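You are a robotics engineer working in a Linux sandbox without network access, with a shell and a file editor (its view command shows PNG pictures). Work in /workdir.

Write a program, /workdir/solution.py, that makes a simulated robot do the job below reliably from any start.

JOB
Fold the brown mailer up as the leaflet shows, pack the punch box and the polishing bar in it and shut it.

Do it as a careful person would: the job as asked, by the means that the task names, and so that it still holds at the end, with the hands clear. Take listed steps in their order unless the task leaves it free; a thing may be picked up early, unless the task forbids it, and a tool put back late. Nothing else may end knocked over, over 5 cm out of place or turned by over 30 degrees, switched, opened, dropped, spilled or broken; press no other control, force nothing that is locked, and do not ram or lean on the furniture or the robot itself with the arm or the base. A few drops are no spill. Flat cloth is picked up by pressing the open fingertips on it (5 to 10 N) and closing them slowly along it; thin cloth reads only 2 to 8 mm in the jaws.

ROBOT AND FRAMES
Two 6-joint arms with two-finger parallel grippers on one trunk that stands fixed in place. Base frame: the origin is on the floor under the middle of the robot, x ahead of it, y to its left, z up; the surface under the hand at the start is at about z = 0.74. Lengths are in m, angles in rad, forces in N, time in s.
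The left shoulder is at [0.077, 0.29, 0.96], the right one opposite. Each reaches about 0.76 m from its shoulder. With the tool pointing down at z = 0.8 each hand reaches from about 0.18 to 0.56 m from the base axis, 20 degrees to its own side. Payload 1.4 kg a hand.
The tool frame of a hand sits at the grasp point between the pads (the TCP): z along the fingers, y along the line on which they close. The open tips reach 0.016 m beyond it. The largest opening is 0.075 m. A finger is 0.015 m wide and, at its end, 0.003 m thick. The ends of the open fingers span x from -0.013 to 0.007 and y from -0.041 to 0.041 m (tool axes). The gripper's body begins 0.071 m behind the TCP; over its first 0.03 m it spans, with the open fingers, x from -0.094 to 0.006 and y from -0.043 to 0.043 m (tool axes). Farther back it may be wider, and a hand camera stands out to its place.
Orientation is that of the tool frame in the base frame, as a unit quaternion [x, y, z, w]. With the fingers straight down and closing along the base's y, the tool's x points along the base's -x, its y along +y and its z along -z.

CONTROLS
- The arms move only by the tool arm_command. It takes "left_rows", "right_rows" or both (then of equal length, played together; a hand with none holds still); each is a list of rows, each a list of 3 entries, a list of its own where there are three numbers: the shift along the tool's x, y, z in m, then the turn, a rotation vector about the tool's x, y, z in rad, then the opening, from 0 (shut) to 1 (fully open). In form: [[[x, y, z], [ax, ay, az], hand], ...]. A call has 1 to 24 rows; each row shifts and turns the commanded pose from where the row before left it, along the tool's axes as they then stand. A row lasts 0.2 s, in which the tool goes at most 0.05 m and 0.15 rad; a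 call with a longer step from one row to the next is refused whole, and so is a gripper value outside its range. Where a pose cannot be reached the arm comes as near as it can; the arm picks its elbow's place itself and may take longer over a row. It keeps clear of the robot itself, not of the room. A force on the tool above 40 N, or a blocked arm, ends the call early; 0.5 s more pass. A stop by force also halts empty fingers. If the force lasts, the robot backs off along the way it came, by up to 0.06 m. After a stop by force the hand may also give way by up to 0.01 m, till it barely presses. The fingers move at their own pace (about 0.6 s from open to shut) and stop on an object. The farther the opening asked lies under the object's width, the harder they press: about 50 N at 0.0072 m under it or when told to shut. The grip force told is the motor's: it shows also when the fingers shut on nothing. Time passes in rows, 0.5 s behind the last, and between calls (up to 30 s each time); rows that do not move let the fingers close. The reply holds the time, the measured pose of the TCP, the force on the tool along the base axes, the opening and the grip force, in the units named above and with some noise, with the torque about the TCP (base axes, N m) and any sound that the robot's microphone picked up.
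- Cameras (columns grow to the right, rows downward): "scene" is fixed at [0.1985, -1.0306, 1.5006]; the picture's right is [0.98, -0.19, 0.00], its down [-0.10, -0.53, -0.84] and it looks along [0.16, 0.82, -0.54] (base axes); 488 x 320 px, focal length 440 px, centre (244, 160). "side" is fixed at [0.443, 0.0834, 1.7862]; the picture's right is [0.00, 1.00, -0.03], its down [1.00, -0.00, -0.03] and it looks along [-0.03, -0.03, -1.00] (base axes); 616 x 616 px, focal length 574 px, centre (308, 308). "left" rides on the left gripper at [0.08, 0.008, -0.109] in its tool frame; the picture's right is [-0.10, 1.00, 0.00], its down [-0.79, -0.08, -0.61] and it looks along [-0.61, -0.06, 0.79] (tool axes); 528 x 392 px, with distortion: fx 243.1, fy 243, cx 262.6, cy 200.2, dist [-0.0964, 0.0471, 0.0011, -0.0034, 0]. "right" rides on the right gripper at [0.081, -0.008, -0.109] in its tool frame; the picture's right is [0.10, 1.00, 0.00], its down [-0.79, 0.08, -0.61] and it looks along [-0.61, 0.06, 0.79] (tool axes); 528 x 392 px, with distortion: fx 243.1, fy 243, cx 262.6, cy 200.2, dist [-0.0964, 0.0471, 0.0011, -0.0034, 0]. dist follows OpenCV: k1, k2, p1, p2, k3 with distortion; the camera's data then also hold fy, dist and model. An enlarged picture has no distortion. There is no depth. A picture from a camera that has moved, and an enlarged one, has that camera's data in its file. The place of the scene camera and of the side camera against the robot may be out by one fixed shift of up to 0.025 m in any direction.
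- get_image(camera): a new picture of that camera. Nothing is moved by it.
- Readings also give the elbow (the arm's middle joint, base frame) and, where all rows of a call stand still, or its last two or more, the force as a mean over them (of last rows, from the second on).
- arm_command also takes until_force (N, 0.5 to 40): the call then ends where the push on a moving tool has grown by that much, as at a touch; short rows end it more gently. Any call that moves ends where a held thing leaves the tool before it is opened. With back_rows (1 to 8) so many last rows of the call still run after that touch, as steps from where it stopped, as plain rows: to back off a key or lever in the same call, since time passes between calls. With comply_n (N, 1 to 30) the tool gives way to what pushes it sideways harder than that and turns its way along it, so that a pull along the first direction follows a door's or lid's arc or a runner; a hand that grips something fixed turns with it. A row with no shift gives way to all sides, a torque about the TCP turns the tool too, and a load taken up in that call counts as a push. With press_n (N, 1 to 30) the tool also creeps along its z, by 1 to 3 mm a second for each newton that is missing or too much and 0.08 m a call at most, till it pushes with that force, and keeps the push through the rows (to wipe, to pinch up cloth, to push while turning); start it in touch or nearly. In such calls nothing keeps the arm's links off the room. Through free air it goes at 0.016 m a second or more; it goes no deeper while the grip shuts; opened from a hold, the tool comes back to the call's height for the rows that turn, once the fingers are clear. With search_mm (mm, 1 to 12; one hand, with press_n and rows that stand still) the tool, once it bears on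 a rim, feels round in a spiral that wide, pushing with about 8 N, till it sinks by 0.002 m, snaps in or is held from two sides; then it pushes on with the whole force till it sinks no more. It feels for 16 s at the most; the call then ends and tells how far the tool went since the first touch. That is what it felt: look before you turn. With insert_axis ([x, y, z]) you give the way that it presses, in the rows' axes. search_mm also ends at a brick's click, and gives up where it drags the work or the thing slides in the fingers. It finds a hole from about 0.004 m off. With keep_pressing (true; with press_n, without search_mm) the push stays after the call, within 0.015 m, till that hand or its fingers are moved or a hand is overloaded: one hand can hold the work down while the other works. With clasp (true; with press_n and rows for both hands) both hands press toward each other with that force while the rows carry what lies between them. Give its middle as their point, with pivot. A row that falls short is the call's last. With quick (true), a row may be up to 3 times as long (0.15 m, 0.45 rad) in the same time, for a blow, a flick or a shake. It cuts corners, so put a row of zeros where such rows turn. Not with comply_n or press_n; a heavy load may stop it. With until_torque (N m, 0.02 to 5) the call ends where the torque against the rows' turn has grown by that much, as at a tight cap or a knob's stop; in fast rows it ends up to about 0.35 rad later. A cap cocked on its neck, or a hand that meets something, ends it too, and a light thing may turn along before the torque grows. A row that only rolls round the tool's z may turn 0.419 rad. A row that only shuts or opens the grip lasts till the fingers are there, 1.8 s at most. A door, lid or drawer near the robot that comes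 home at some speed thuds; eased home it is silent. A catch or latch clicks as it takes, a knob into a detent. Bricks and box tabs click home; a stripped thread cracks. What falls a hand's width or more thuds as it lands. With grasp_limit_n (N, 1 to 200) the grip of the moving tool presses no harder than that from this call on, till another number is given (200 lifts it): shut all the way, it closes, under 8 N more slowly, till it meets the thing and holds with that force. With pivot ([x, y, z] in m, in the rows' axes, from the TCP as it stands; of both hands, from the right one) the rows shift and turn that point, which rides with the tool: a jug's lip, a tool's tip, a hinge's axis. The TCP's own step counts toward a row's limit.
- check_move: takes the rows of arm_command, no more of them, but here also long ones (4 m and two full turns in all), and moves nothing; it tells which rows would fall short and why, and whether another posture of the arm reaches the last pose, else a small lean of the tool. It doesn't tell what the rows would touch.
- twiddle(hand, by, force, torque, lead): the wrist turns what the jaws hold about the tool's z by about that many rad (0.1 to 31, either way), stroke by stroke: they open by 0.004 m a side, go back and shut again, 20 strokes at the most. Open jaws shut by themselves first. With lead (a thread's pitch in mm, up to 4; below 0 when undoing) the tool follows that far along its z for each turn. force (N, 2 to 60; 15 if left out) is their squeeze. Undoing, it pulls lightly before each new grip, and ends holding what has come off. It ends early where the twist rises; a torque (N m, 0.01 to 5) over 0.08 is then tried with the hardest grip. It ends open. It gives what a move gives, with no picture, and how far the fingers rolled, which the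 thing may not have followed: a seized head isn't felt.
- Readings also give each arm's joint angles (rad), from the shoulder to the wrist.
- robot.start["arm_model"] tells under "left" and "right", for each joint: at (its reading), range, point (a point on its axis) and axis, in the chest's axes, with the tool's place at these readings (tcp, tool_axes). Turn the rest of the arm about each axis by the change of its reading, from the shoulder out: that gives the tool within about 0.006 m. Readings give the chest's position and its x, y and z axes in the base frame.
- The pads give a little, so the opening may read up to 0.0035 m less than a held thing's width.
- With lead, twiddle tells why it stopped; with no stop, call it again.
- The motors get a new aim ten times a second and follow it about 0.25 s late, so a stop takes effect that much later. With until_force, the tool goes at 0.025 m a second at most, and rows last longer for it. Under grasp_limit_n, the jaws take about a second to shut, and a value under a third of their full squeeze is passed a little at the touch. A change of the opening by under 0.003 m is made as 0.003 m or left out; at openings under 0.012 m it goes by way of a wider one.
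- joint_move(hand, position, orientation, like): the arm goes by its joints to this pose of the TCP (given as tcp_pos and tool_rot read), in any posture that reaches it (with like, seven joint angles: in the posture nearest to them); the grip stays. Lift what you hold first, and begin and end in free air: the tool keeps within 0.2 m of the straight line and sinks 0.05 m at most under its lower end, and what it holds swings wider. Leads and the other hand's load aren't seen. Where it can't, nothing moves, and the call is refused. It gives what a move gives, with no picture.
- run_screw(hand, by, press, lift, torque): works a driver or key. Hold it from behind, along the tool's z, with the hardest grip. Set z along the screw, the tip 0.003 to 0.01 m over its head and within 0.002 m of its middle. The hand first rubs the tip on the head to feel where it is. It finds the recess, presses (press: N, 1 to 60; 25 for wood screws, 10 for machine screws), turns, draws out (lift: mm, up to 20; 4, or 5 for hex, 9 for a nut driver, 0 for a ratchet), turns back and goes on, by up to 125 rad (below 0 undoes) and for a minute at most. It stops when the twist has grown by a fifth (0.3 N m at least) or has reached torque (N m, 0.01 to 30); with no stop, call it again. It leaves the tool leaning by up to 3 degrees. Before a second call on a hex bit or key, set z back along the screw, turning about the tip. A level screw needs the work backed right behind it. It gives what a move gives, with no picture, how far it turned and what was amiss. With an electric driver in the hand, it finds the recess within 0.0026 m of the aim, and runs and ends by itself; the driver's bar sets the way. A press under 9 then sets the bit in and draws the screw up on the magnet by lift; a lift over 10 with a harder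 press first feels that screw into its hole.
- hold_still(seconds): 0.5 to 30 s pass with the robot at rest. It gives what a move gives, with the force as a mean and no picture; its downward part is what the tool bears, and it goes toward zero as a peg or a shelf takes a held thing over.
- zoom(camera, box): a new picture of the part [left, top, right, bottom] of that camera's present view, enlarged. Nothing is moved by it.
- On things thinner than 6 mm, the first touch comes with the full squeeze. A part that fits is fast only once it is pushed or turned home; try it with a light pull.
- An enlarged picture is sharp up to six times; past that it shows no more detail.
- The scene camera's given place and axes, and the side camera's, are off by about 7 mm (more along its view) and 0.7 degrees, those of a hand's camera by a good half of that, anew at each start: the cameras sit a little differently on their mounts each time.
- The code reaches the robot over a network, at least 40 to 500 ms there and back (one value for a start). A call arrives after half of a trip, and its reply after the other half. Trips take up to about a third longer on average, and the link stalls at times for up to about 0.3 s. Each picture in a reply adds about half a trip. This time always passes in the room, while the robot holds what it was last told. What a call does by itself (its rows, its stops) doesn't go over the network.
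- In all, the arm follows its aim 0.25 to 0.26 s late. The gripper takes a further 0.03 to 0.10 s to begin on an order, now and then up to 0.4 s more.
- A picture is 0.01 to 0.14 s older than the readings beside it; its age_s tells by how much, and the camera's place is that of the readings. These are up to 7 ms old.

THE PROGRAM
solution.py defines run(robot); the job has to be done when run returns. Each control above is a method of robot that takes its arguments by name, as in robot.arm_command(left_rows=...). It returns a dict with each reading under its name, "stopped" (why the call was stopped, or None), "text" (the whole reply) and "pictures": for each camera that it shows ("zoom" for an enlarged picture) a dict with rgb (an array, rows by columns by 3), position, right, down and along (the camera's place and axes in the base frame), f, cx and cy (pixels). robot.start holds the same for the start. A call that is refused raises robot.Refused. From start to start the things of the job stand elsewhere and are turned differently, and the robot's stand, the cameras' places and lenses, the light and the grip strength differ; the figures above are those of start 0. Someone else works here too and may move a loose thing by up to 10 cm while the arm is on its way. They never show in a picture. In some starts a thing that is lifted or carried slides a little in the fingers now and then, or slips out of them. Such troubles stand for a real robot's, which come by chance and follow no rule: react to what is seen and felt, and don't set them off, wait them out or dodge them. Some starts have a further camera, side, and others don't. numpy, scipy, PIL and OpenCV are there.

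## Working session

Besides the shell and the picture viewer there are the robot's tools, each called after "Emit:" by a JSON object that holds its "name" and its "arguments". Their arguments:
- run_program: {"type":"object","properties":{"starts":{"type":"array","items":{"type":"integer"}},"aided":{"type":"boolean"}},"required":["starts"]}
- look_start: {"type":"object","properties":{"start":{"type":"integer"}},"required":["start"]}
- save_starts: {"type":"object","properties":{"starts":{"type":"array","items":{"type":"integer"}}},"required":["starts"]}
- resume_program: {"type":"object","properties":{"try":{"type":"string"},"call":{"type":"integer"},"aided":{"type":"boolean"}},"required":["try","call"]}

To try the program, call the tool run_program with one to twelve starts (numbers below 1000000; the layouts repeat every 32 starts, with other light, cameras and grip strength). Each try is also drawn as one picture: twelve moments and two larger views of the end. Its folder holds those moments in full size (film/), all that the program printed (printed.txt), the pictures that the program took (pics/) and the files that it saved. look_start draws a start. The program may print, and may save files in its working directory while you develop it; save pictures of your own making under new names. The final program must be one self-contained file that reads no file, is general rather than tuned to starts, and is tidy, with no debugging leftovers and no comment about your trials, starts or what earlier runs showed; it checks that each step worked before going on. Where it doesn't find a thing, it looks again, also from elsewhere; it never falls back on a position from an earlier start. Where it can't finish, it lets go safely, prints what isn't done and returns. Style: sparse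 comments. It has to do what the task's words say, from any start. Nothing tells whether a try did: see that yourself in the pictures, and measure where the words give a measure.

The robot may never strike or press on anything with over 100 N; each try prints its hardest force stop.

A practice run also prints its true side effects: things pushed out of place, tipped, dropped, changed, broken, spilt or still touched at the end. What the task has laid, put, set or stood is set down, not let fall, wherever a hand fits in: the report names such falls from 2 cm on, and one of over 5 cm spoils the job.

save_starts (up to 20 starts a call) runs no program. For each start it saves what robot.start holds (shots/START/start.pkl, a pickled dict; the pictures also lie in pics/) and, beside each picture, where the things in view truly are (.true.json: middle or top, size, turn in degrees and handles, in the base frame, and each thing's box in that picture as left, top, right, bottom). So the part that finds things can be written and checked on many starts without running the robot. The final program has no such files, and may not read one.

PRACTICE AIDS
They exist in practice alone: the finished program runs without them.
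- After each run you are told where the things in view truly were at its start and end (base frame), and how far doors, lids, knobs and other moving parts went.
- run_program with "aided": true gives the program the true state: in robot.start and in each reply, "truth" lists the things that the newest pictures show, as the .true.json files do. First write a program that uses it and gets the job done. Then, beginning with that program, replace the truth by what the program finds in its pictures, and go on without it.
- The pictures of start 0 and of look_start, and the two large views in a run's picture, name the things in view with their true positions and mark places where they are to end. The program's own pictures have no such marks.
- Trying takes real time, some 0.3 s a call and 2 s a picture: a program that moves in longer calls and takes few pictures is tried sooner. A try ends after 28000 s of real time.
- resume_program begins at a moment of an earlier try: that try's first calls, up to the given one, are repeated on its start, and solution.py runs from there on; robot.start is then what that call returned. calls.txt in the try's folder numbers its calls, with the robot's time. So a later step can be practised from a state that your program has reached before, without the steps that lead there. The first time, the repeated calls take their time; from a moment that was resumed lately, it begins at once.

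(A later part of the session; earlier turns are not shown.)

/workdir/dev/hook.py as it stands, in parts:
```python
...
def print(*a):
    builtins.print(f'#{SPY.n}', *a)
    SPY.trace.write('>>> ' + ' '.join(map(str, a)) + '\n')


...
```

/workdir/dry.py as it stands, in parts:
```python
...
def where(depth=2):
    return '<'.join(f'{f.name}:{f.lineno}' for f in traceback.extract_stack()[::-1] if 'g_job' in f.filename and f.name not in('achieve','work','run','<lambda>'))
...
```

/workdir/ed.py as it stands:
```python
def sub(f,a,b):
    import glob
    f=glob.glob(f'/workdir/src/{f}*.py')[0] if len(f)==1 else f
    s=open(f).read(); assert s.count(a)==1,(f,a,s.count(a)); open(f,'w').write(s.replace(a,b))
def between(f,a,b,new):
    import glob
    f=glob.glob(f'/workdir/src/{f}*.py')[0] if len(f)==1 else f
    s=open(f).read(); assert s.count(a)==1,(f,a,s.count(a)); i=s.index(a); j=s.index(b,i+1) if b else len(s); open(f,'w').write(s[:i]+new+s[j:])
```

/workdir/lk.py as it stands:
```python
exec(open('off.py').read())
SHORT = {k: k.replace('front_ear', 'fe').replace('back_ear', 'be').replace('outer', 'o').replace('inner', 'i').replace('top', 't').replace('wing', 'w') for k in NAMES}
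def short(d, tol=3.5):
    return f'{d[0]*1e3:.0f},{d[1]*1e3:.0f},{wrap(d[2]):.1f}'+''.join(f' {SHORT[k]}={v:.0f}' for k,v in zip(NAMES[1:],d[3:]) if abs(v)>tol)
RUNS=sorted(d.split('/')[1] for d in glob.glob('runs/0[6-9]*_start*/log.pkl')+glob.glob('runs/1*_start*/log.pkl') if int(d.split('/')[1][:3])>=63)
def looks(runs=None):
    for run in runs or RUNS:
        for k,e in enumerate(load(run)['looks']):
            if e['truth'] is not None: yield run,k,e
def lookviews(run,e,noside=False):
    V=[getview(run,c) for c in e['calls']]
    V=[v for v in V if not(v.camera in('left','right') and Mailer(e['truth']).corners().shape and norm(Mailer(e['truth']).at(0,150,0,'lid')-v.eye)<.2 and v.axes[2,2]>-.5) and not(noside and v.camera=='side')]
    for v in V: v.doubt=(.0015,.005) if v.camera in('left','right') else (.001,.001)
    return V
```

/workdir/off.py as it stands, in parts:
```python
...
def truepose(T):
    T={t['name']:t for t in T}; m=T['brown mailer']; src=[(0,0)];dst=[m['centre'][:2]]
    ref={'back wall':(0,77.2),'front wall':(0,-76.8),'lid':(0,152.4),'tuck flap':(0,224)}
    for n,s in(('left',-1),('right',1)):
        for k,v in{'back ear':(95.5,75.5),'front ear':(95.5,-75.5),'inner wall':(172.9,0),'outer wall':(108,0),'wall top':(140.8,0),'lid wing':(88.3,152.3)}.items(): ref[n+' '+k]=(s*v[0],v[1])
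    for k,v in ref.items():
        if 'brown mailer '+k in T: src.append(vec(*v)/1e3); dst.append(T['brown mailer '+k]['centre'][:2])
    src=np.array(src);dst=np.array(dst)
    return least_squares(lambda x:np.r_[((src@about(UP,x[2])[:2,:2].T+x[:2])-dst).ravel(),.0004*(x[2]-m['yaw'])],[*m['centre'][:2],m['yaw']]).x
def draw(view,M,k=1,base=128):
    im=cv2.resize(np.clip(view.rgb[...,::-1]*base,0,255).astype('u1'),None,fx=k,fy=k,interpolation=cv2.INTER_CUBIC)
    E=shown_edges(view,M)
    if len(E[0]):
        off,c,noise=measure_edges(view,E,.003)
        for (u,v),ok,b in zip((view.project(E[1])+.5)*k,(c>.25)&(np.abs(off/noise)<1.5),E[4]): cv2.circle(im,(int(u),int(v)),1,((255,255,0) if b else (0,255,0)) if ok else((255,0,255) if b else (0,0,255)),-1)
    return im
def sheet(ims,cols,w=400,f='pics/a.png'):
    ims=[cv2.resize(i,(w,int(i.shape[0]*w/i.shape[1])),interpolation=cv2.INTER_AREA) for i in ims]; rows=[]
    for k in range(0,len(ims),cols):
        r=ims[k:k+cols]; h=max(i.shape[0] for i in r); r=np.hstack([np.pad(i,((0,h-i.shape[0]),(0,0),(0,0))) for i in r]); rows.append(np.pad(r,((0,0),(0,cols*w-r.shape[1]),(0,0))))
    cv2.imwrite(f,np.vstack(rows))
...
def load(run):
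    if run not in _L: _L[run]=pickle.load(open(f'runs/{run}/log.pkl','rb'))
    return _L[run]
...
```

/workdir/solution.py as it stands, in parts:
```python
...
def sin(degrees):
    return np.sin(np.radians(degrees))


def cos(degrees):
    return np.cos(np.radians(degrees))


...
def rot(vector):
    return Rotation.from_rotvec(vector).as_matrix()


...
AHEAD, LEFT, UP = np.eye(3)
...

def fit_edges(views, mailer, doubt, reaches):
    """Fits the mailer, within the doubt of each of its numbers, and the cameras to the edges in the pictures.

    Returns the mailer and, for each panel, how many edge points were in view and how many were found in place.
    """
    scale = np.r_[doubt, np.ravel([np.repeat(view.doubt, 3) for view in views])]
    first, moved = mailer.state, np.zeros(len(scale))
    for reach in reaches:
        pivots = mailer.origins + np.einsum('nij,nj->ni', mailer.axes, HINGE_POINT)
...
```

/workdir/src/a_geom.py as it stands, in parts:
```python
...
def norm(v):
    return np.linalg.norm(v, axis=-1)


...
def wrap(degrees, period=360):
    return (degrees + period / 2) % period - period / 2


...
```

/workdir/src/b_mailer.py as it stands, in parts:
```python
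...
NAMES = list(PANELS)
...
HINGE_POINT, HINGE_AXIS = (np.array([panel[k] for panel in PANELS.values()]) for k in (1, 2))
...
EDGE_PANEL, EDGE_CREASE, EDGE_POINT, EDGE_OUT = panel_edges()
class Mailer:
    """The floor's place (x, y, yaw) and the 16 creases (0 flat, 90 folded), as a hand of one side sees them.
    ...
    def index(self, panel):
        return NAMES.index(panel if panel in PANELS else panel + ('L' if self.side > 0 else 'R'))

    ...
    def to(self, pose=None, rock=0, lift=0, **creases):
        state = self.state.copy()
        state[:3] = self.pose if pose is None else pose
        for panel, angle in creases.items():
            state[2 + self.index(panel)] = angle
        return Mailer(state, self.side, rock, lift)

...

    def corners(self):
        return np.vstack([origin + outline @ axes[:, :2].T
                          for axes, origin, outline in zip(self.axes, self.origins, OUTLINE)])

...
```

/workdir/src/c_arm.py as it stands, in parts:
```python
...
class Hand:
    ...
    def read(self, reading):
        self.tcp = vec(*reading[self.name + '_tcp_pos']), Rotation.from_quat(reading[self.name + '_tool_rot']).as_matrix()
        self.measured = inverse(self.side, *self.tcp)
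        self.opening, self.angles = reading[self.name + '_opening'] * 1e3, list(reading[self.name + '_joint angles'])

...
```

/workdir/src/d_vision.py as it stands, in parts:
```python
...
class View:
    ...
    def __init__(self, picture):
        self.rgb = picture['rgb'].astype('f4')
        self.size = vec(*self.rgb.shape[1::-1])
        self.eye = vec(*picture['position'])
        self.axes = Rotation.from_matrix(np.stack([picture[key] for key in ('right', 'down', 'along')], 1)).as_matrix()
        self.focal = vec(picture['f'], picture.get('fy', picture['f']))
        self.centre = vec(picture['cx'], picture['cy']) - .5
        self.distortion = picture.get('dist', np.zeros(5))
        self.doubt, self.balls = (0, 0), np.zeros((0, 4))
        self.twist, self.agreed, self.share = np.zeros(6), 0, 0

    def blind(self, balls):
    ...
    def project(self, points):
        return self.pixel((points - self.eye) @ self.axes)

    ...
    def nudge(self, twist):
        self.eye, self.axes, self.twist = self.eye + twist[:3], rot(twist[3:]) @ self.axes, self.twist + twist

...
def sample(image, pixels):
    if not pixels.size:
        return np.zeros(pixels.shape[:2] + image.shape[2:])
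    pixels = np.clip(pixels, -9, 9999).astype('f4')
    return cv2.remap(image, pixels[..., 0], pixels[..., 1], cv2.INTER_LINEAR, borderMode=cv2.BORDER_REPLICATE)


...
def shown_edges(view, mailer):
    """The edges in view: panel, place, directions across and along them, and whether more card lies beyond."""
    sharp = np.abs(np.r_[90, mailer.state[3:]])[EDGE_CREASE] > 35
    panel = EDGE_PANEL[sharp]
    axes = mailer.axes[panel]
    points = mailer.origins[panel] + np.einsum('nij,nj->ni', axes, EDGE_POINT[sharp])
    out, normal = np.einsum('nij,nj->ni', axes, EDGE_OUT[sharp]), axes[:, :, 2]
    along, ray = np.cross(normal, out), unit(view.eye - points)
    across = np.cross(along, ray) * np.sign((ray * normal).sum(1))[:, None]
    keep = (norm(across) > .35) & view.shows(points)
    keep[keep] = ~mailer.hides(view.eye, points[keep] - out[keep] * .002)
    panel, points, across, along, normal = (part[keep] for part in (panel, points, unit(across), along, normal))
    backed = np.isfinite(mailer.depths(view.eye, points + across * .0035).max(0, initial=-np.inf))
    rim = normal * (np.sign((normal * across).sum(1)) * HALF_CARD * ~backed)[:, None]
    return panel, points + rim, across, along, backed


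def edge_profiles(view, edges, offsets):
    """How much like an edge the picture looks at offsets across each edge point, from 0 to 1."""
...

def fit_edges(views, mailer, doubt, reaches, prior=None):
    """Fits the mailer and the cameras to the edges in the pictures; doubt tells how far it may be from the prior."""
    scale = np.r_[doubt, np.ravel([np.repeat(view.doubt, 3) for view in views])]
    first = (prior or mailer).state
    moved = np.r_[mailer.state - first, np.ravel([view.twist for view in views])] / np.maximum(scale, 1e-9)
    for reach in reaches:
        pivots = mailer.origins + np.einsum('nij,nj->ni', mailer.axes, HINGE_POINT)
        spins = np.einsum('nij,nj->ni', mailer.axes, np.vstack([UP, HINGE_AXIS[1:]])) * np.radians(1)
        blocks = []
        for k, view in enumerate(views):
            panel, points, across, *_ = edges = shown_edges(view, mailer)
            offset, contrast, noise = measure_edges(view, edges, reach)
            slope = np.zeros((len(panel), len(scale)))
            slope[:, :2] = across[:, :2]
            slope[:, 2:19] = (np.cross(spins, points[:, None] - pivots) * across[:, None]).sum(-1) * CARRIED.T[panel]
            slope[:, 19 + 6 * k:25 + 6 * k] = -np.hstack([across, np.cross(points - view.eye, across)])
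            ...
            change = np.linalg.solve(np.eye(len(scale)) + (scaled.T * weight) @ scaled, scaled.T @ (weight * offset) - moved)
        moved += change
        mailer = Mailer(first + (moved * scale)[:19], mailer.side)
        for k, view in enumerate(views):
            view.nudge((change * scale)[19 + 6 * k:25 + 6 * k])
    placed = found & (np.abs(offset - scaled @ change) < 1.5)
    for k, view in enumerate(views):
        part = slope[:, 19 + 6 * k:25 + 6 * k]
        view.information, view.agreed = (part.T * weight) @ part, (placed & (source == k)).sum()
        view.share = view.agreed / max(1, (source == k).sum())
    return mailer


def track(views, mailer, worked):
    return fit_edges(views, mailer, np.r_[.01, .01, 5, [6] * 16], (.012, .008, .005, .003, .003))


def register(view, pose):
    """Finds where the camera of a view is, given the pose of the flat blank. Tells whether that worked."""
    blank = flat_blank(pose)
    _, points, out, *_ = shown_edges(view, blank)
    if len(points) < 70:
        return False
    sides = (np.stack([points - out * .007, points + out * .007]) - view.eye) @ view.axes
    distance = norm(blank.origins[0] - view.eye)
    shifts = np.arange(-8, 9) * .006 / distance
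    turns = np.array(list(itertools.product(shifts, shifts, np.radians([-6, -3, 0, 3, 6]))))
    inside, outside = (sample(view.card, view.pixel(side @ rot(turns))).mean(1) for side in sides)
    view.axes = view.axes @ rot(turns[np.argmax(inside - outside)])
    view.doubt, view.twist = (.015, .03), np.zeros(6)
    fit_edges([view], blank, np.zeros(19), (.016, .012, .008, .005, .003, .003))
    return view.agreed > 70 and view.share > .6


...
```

View /workdir/pics/b.png

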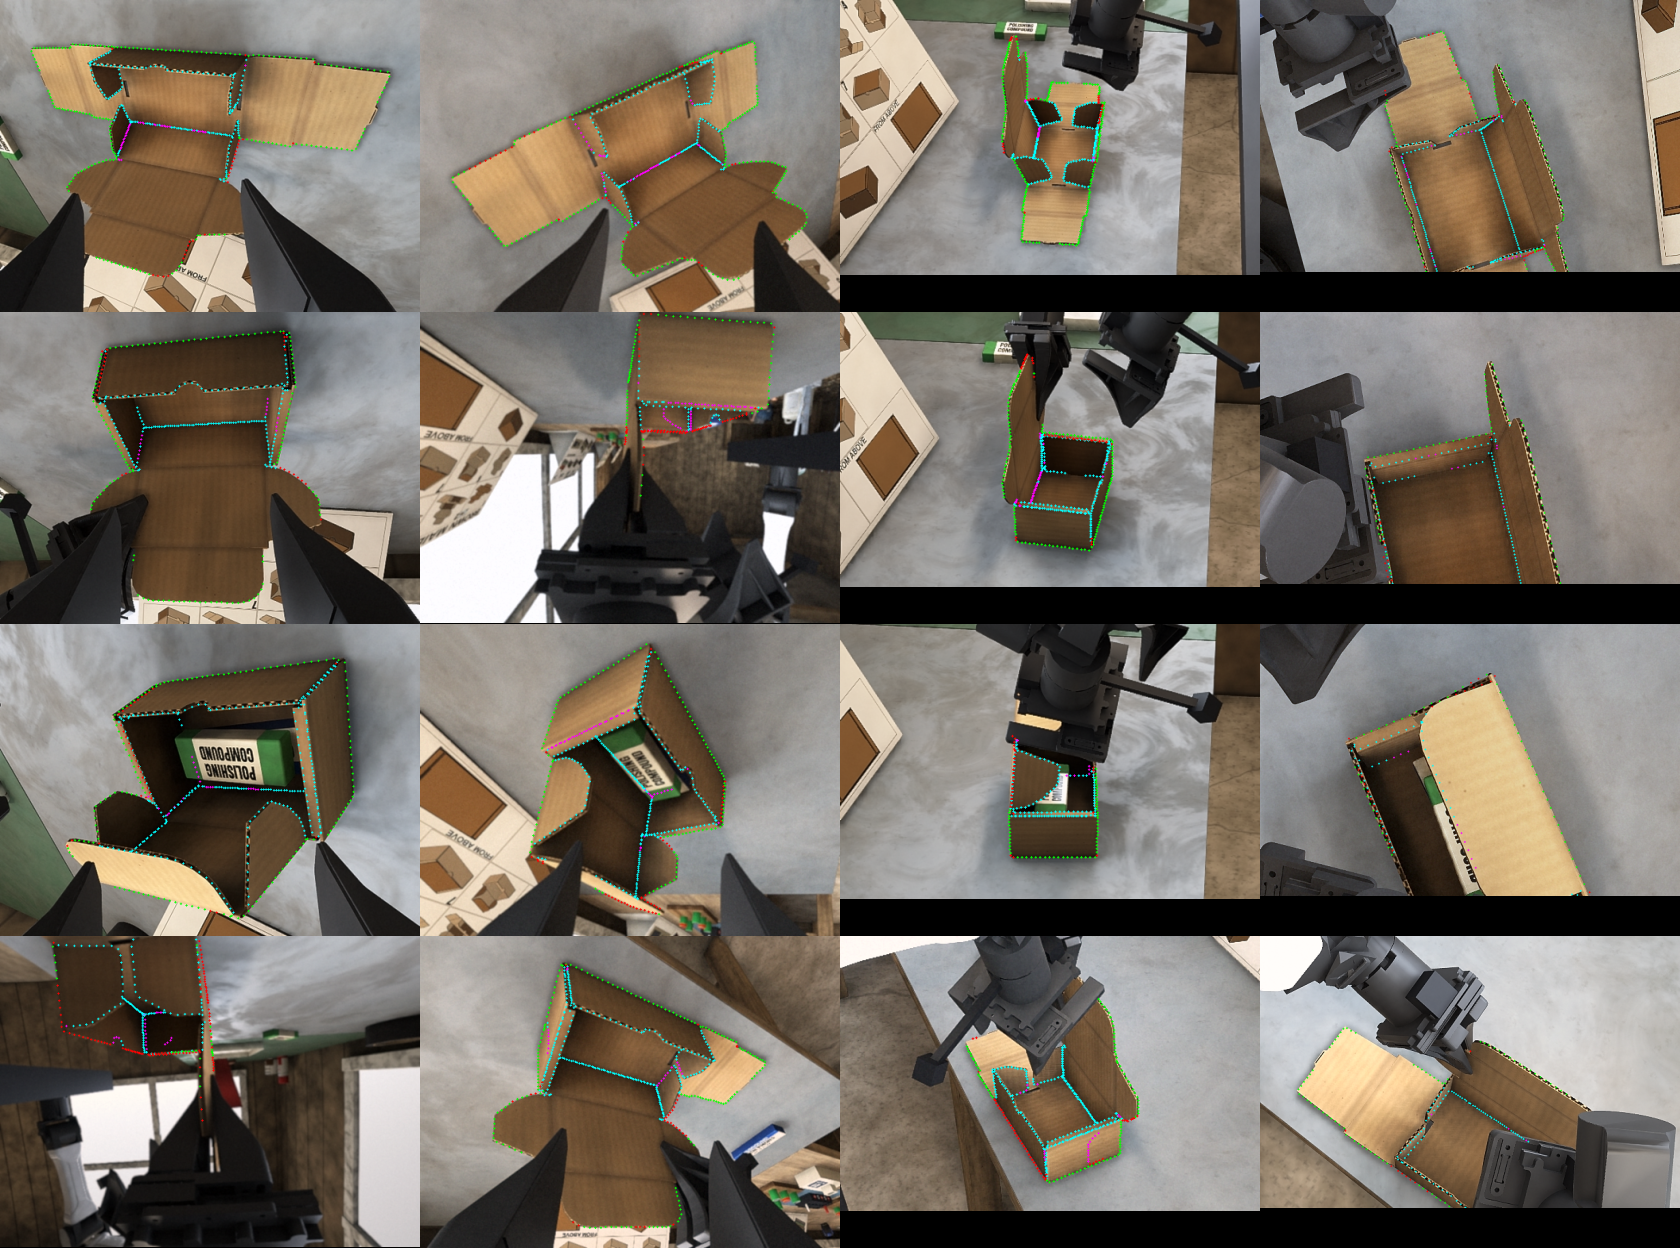

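```bash
cd /workdir && python3 - <<'E'
from ed import *
between('d','def track(views, mailer, worked):','def register(','''def evidence(views, mailer):
    """How well the views bear out a state of the mailer."""
    total = 0
    for view in views:
        profiles, card = edge_profiles(view, shown_edges(view, mailer), np.linspace(-.005, .005, 9)[None])
        total += (profiles @ (.1, .25, .3, .25, .1) + profiles.max(1) - .5 + .5 * np.minimum(card[:, 1], 0)).sum()
    return total


def search_pose(views, mailer):
    """The mailer moved, with its creases as they are, to where most of it falls on card in the views."""
    points = (mailer.placed(EDGE_PANEL, EDGE_POINT - EDGE_OUT * .005)[::7] - (*mailer.pose[:2], 0)) @ mailer.axes[0]
    votes = [np.pad(np.where((view.rgb.max(2) < .55) & (view.card < 0), 0, view.card)[1:-1, 1:-1], 1) for view in views]
    pose = mailer.pose
    for counts, steps in ((9, 9, 12), (.016, .016, 15)), ((3, 3, 3), (.005, .005, 4)):
        poses = pose + np.stack(np.meshgrid(*[np.arange(-n, n + 1) for n in counts]), -1).reshape(-1, 3) * steps
        world = points @ rot(np.radians(-poses[:, 2:]) * UP) + (poses * (1, 1, 0))[:, None]
        score = sum(sample(vote, view.project(world)).mean(1) for view, vote in zip(views, votes)) / len(views)
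        pose = poses[np.argmax(score - norm((poses - mailer.pose) * (.3, .3, .0006)))]
    return mailer.to(pose)


def scan_creases(views, mailer, worked):
    """Tries each worked crease at all angles; a side wall's three creases go together."""
    for name in worked:
        if name.startswith('outer'):
            options = [{name: outer, 'top' + name[-1]: bend, 'inner' + name[-1]: bend}
                       for outer in range(2, 91, 8) for bend in range(0, 91, 6)]
        elif name.startswith(('floor', 'top', 'inner')):
            continue
        else:
            options = [{name: angle} for angle in range(0, 115, 3)]
        best = max((mailer.to(**option) for option in options), key=partial(evidence, views))
        if evidence(views, best) > evidence(views, mailer) + 3:
            mailer = best
    return mailer


def track(views, mailer, worked):
    """The mailer as the views show it, and the share of its edges that they bear out."""
    fits = []
    for search in (False, True):
        found = search_pose(views, mailer) if search else mailer
        doubt = np.r_[.01, .01, 5, [0 if name in mailer.locked() and name not in worked else 6 for name in NAMES[1:]]]
        for _ in range(3):
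            rough = fit_edges(views, found, doubt, (.012, .008, .005, .003, .003))
            found = scan_creases(views, rough, worked)
            if found is rough:
                break
        share = sum(view.agreed for view in views) / max(sum(view.counted for view in views), 200)
        fits.append((evidence(views, rough), share, rough))
        for view in views:
            view.nudge(-view.twist)
        if share > .7:
            break
    _, share, found = max(fits, key=lambda fit: fit[0])
    return found, share


''')
sub('d',"        self.twist, self.agreed, self.share = np.zeros(6), 0, 0\n","        self.twist, self.agreed, self.counted = np.zeros(6), 0, 0\n")
sub('d','''        view.information, view.agreed = (part.T * weight) @ part, (placed & (source == k)).sum()
        view.share = view.agreed / max(1, (source == k).sum())
''','''        view.information, view.agreed, view.counted = (part.T * weight) @ part, placed[source == k].sum(), (source == k).sum()
''')
sub('d',"view.agreed > 70 and view.share > .6","view.agreed > max(70, .6 * view.counted)")
sub('d',"def fit_edges(views, mailer, doubt, reaches, prior=None):","def fit_edges(views, mailer, doubt, reaches):")
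sub('d','''"""Fits the mailer and the cameras to the edges in the pictures; doubt tells how far it may be from the prior."""''','''"""Fits the mailer, within the doubt of each of its numbers, and the cameras to the edges in the pictures."""''')
sub('d','''    first = (prior or mailer).state
    moved = np.r_[mailer.state - first, np.ravel([view.twist for view in views])] / np.maximum(scale, 1e-9)
''','''    first, moved = mailer.state, np.r_[np.zeros(19), np.ravel([view.twist for view in views]) / scale[19:]]
''')
sub('d',"    points = mailer.origins[panel] + np.einsum('nij,nj->ni', axes, EDGE_POINT[sharp])\n","    points = mailer.placed(panel, EDGE_POINT[sharp])\n")
sub('d',"        pivots = mailer.origins + np.einsum('nij,nj->ni', mailer.axes, HINGE_POINT)\n","        pivots = mailer.placed(slice(None), HINGE_POINT)\n")
sub('b','''    def corners(self):''','''    def placed(self, panels, points):
        return self.origins[panels] + np.einsum('nij,nj->ni', self.axes[panels], points)

    def locked(self):
        """The panels of those side walls that are rolled all the way in."""
        return [name + end for end in 'LR' for name in ('outer', 'top', 'inner', 'front_ear', 'back_ear')
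                if self['outer' + end] > 83 and self['top' + end] + self['inner' + end] > 165]

    def corners(self):''')
E
cat > tt.py <<'E'
exec(open('/workdir/lk.py').read())
import sys
mode=sys.argv[1]; rng=np.random.default_rng(int(sys.argv[2])); bad=n=0; P=[]; S=[]; T=0
for run,k,e in looks([r for r in RUNS if any(r.startswith(a) for a in sys.argv[3:])] or None):
    tilt=e['T']['brown mailer']['tilt']
    if tilt>10 or (k<5 and not e['worked'] and k%2 and e['truth'][3:].max()<5): continue
    V=lookviews(run,e,'n' in mode); prior=e['prior'].copy()
    if 'p' in mode:
        a=rng.uniform(0,6.3); prior[:3]+=(.09*np.cos(a),.09*np.sin(a),rng.uniform(-30,30))
    if 'c' in mode:
        for w in e['worked']:
            if w!='floor': prior[2+NAMES.index(w)]=rng.choice((0,90)) if w[0] not in 'ti' or w=='tuck' else prior[2+NAMES.index('outer'+w[-1])]
    t=time.time(); M,share=track(V,Mailer(prior),e['worked']); T+=time.time()-t; d=M.state-e['truth']; d[2]=wrap(d[2]); n+=1
    for w in Mailer(e['truth']).locked():
        if 'ear' in w: d[2+NAMES.index(w)]=0
    for end in 'LR':
        i,j=(2+NAMES.index(w+end) for w in('top','inner')); d[j]+=d[i]; d[i]=0
    if norm(d[:2])>.003 or abs(d[2])>1.5 or np.abs(d[3:]).max()>6 or share<.65:
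        bad+=1; print(run,k,','.join(SHORT[w] for w in e['worked']),f'tilt{tilt} share {share:.2f} |',short(d,4))
    else: P.append(d); S.append(share)
P=np.array(P); print(bad,'of',n,'time',T/n,'rms',np.sqrt((P**2).mean(0))*np.r_[1e3,1e3,[1]*17],'share',np.percentile(S,[0,10,50]))
E
(python3 tt.py - 0 > /tmp/t1 2>&1 &  python3 tt.py n 0 > /tmp/t2 2>&1; wait); cat /tmp/t1; echo; cat /tmp/t2; grep -h "heard" runs/06[4-8]_start*/trace.txt | sed 's/|[lr] [^|]*tab/tab/' | cut -c1-60,150-260 | grep -i click | cut -c1-50 | head -20
```

```text
064_start1 10 oR,tR,iR tilt3 share 0.71 | 1,1,0.1 iL=6
064_start1 11  tilt0 share 0.79 | 1,-1,0.2 tuck=-14
064_start12 12 oR,tR,iR tilt3 share 0.64 | 1,3,0.1 iL=6
065_start1 11 oR,tR,iR tilt0 share 0.77 | -0,-1,0.4 feR=100
065_start12 14 oL,tL,iL tilt0 share 0.75 | -0,1,-0.4 iL=-21
065_start12 17 floor tilt0 share 0.83 | 1,3,-0.1
067_start1 5 oR,tR,iR tilt0 share 0.81 | 0,-0,0.3 feR=15
068_start1 4 oL,tL,iL tilt0 share 0.74 | -1,-1,0.3 iL=-19
8 of 122 time 0.8907750336850275 rms [0.63 0.87 0.12 0.95 0.72 0.89 0.97 0.89 0.71 0.71 0.   1.24 0.87 1.09 0.87 0.65 0.   0.89 1.49] share [0.73 0.78 0.85]

064_start1 10 oR,tR,iR tilt3 share 0.69 | 1,1,0.1 feL=5 oL=-5 iL=8
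064_start12 12 oR,tR,iR tilt3 share 0.62 | 1,3,0.1 feL=8 iL=6
065_start1 11 oR,tR,iR tilt0 share 0.76 | -1,-1,0.5 tuck=-6 feR=100 wR=-5 wL=-5
065_start12 14 oL,tL,iL tilt0 share 0.79 | -0,0,-0.4 tuck=-4 iL=-21 wL=-5
065_start12 16 floor tilt0 share 0.82 | 1,3,-0.0
065_start12 17 floor tilt0 share 0.82 | 2,3,-0.0
067_start1 5 oR,tR,iR tilt0 share 0.79 | -0,-1,0.2 feR=15
7 of 122 time 0.8009077369189653 rms [0.84 0.92 0.14 1.05 0.93 1.14 1.08 0.93 0.74 0.73 0.   1.3  1.28 1.31 1.02 0.77 0.   0.91 1.63] share [0.71 0.78 0.85]
#200 447s lock:390<fold_side:329 | 435,0,-85.8 bac
#218 486s lock:390<fold_side:329 | 434,-0,-85.7 ba
#209 470s seat:388<fold_side:337 | 435,-0,-86.7 fr
```

```bash
cd /workdir && (python3 tt.py np 0 064_start1 065_start12 065_start15 > /tmp/t1 2>&1 &  python3 tt.py nc 0 064_start1 065_start12 065_start15 067 > /tmp/t2 2>&1; wait); cat /tmp/t1; echo; cat /tmp/t2; grep -H "heard" runs/06[4-8]_start*/trace.txt | sed -E 's/^runs.([^/]*).trace.txt:(#[0-9]+) [0-9]+s ([a-z_]*).*heard=(.*)/\1 \2 \3 \4/' | cut -c1-120; python3 - <<'E'
exec(open('/workdir/lk.py').read())
ims=[]
for run,k in (('064_start1',11),('065_start12',14)):
    e=load(run)['looks'][k]; V=lookviews(run,e); M,_=track(V,Mailer(e['prior']),e['worked']); fit_edges(V,M,np.zeros(19),(.005,.003))
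    for v in V: ims.append(draw(v,M,1,base=float(v.grey.mean()))[:480])
sheet(ims,4,420,'pics/b.png')
E
```

```text
064_start1 10 oR,tR,iR tilt3 share 0.69 | 1,1,0.1 feL=5 oL=-5 iL=8
064_start12 10 feR,beR,back tilt0 share 0.18 | -56,78,-23.0 front=8 back=41 lid=14 feR=-80 beR=27 wL=9
064_start12 12 oR,tR,iR tilt3 share 0.55 | 1,3,0.1 front=-18 oR=8 feL=4 iL=6
065_start12 11 oR,tR,iR tilt0 share 0.69 | -1,2,0.2 front=-17 iR=-40
065_start12 14 oL,tL,iL tilt0 share 0.78 | -0,0,-0.4 tuck=-4 iL=-21 wL=-5
065_start12 16 floor tilt0 share 0.83 | 1,3,-0.0
065_start12 17 floor tilt0 share 0.82 | 2,3,-0.0
065_start12 19 floor tilt0 share 0.31 | 15,41,-89.9
8 of 80 time 1.6266637027263642 rms [0.75 0.9  0.13 1.19 1.   1.25 0.98 1.   0.55 0.72 0.   1.14 1.17 1.12 0.96 0.74 0.   0.81 1.35] share [0.71 0.78 0.85]

064_start1 10 oR,tR,iR tilt3 share 0.69 | 1,1,0.1 feL=4 oL=-4 iL=7
064_start1 23 lid,tuck tilt0 share 0.86 | -1,-3,-0.2
064_start12 12 oR,tR,iR tilt3 share 0.63 | 1,3,0.1 iR=-110 feL=7 iL=7
064_start15 11 feL,beL,back tilt0 share 0.70 | -0,-0,-0.2 lid=30 wL=7
065_start12 7 back,lid tilt0 share 0.68 | 1,1,-0.1 back=-56 lid=90 tuck=6 beL=7
065_start12 8 feL,beL,back tilt0 share 0.79 | 1,1,0.1 lid=13 wR=-10 wL=-11
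065_start12 14 oL,tL,iL tilt0 share 0.78 | -0,0,-0.4 tuck=-5 iL=-21 wL=-5
065_start12 16 floor tilt0 share 0.82 | 1,3,-0.0
065_start12 17 floor tilt0 share 0.82 | 2,3,-0.0
067_start1 5 oR,tR,iR tilt0 share 0.79 | -0,-1,0.2 feR=16
10 of 86 time 0.9845525026321411 rms [0.75 0.98 0.14 1.09 1.   1.25 1.   1.1  0.9  0.75 0.   1.16 1.23 1.28 1.03 0.75 0.   0.78 1.62] share [0.71 0.78 0.84]
064_start1 #200 lock click
064_start1 #237 squeeze click
064_start12 #218 lock click
065_start12 #209 seat click
065_start12 #254 seat click
066_start1 #192 seat click
068_start1 #207 lock click
068_start1 #248 seat click
```

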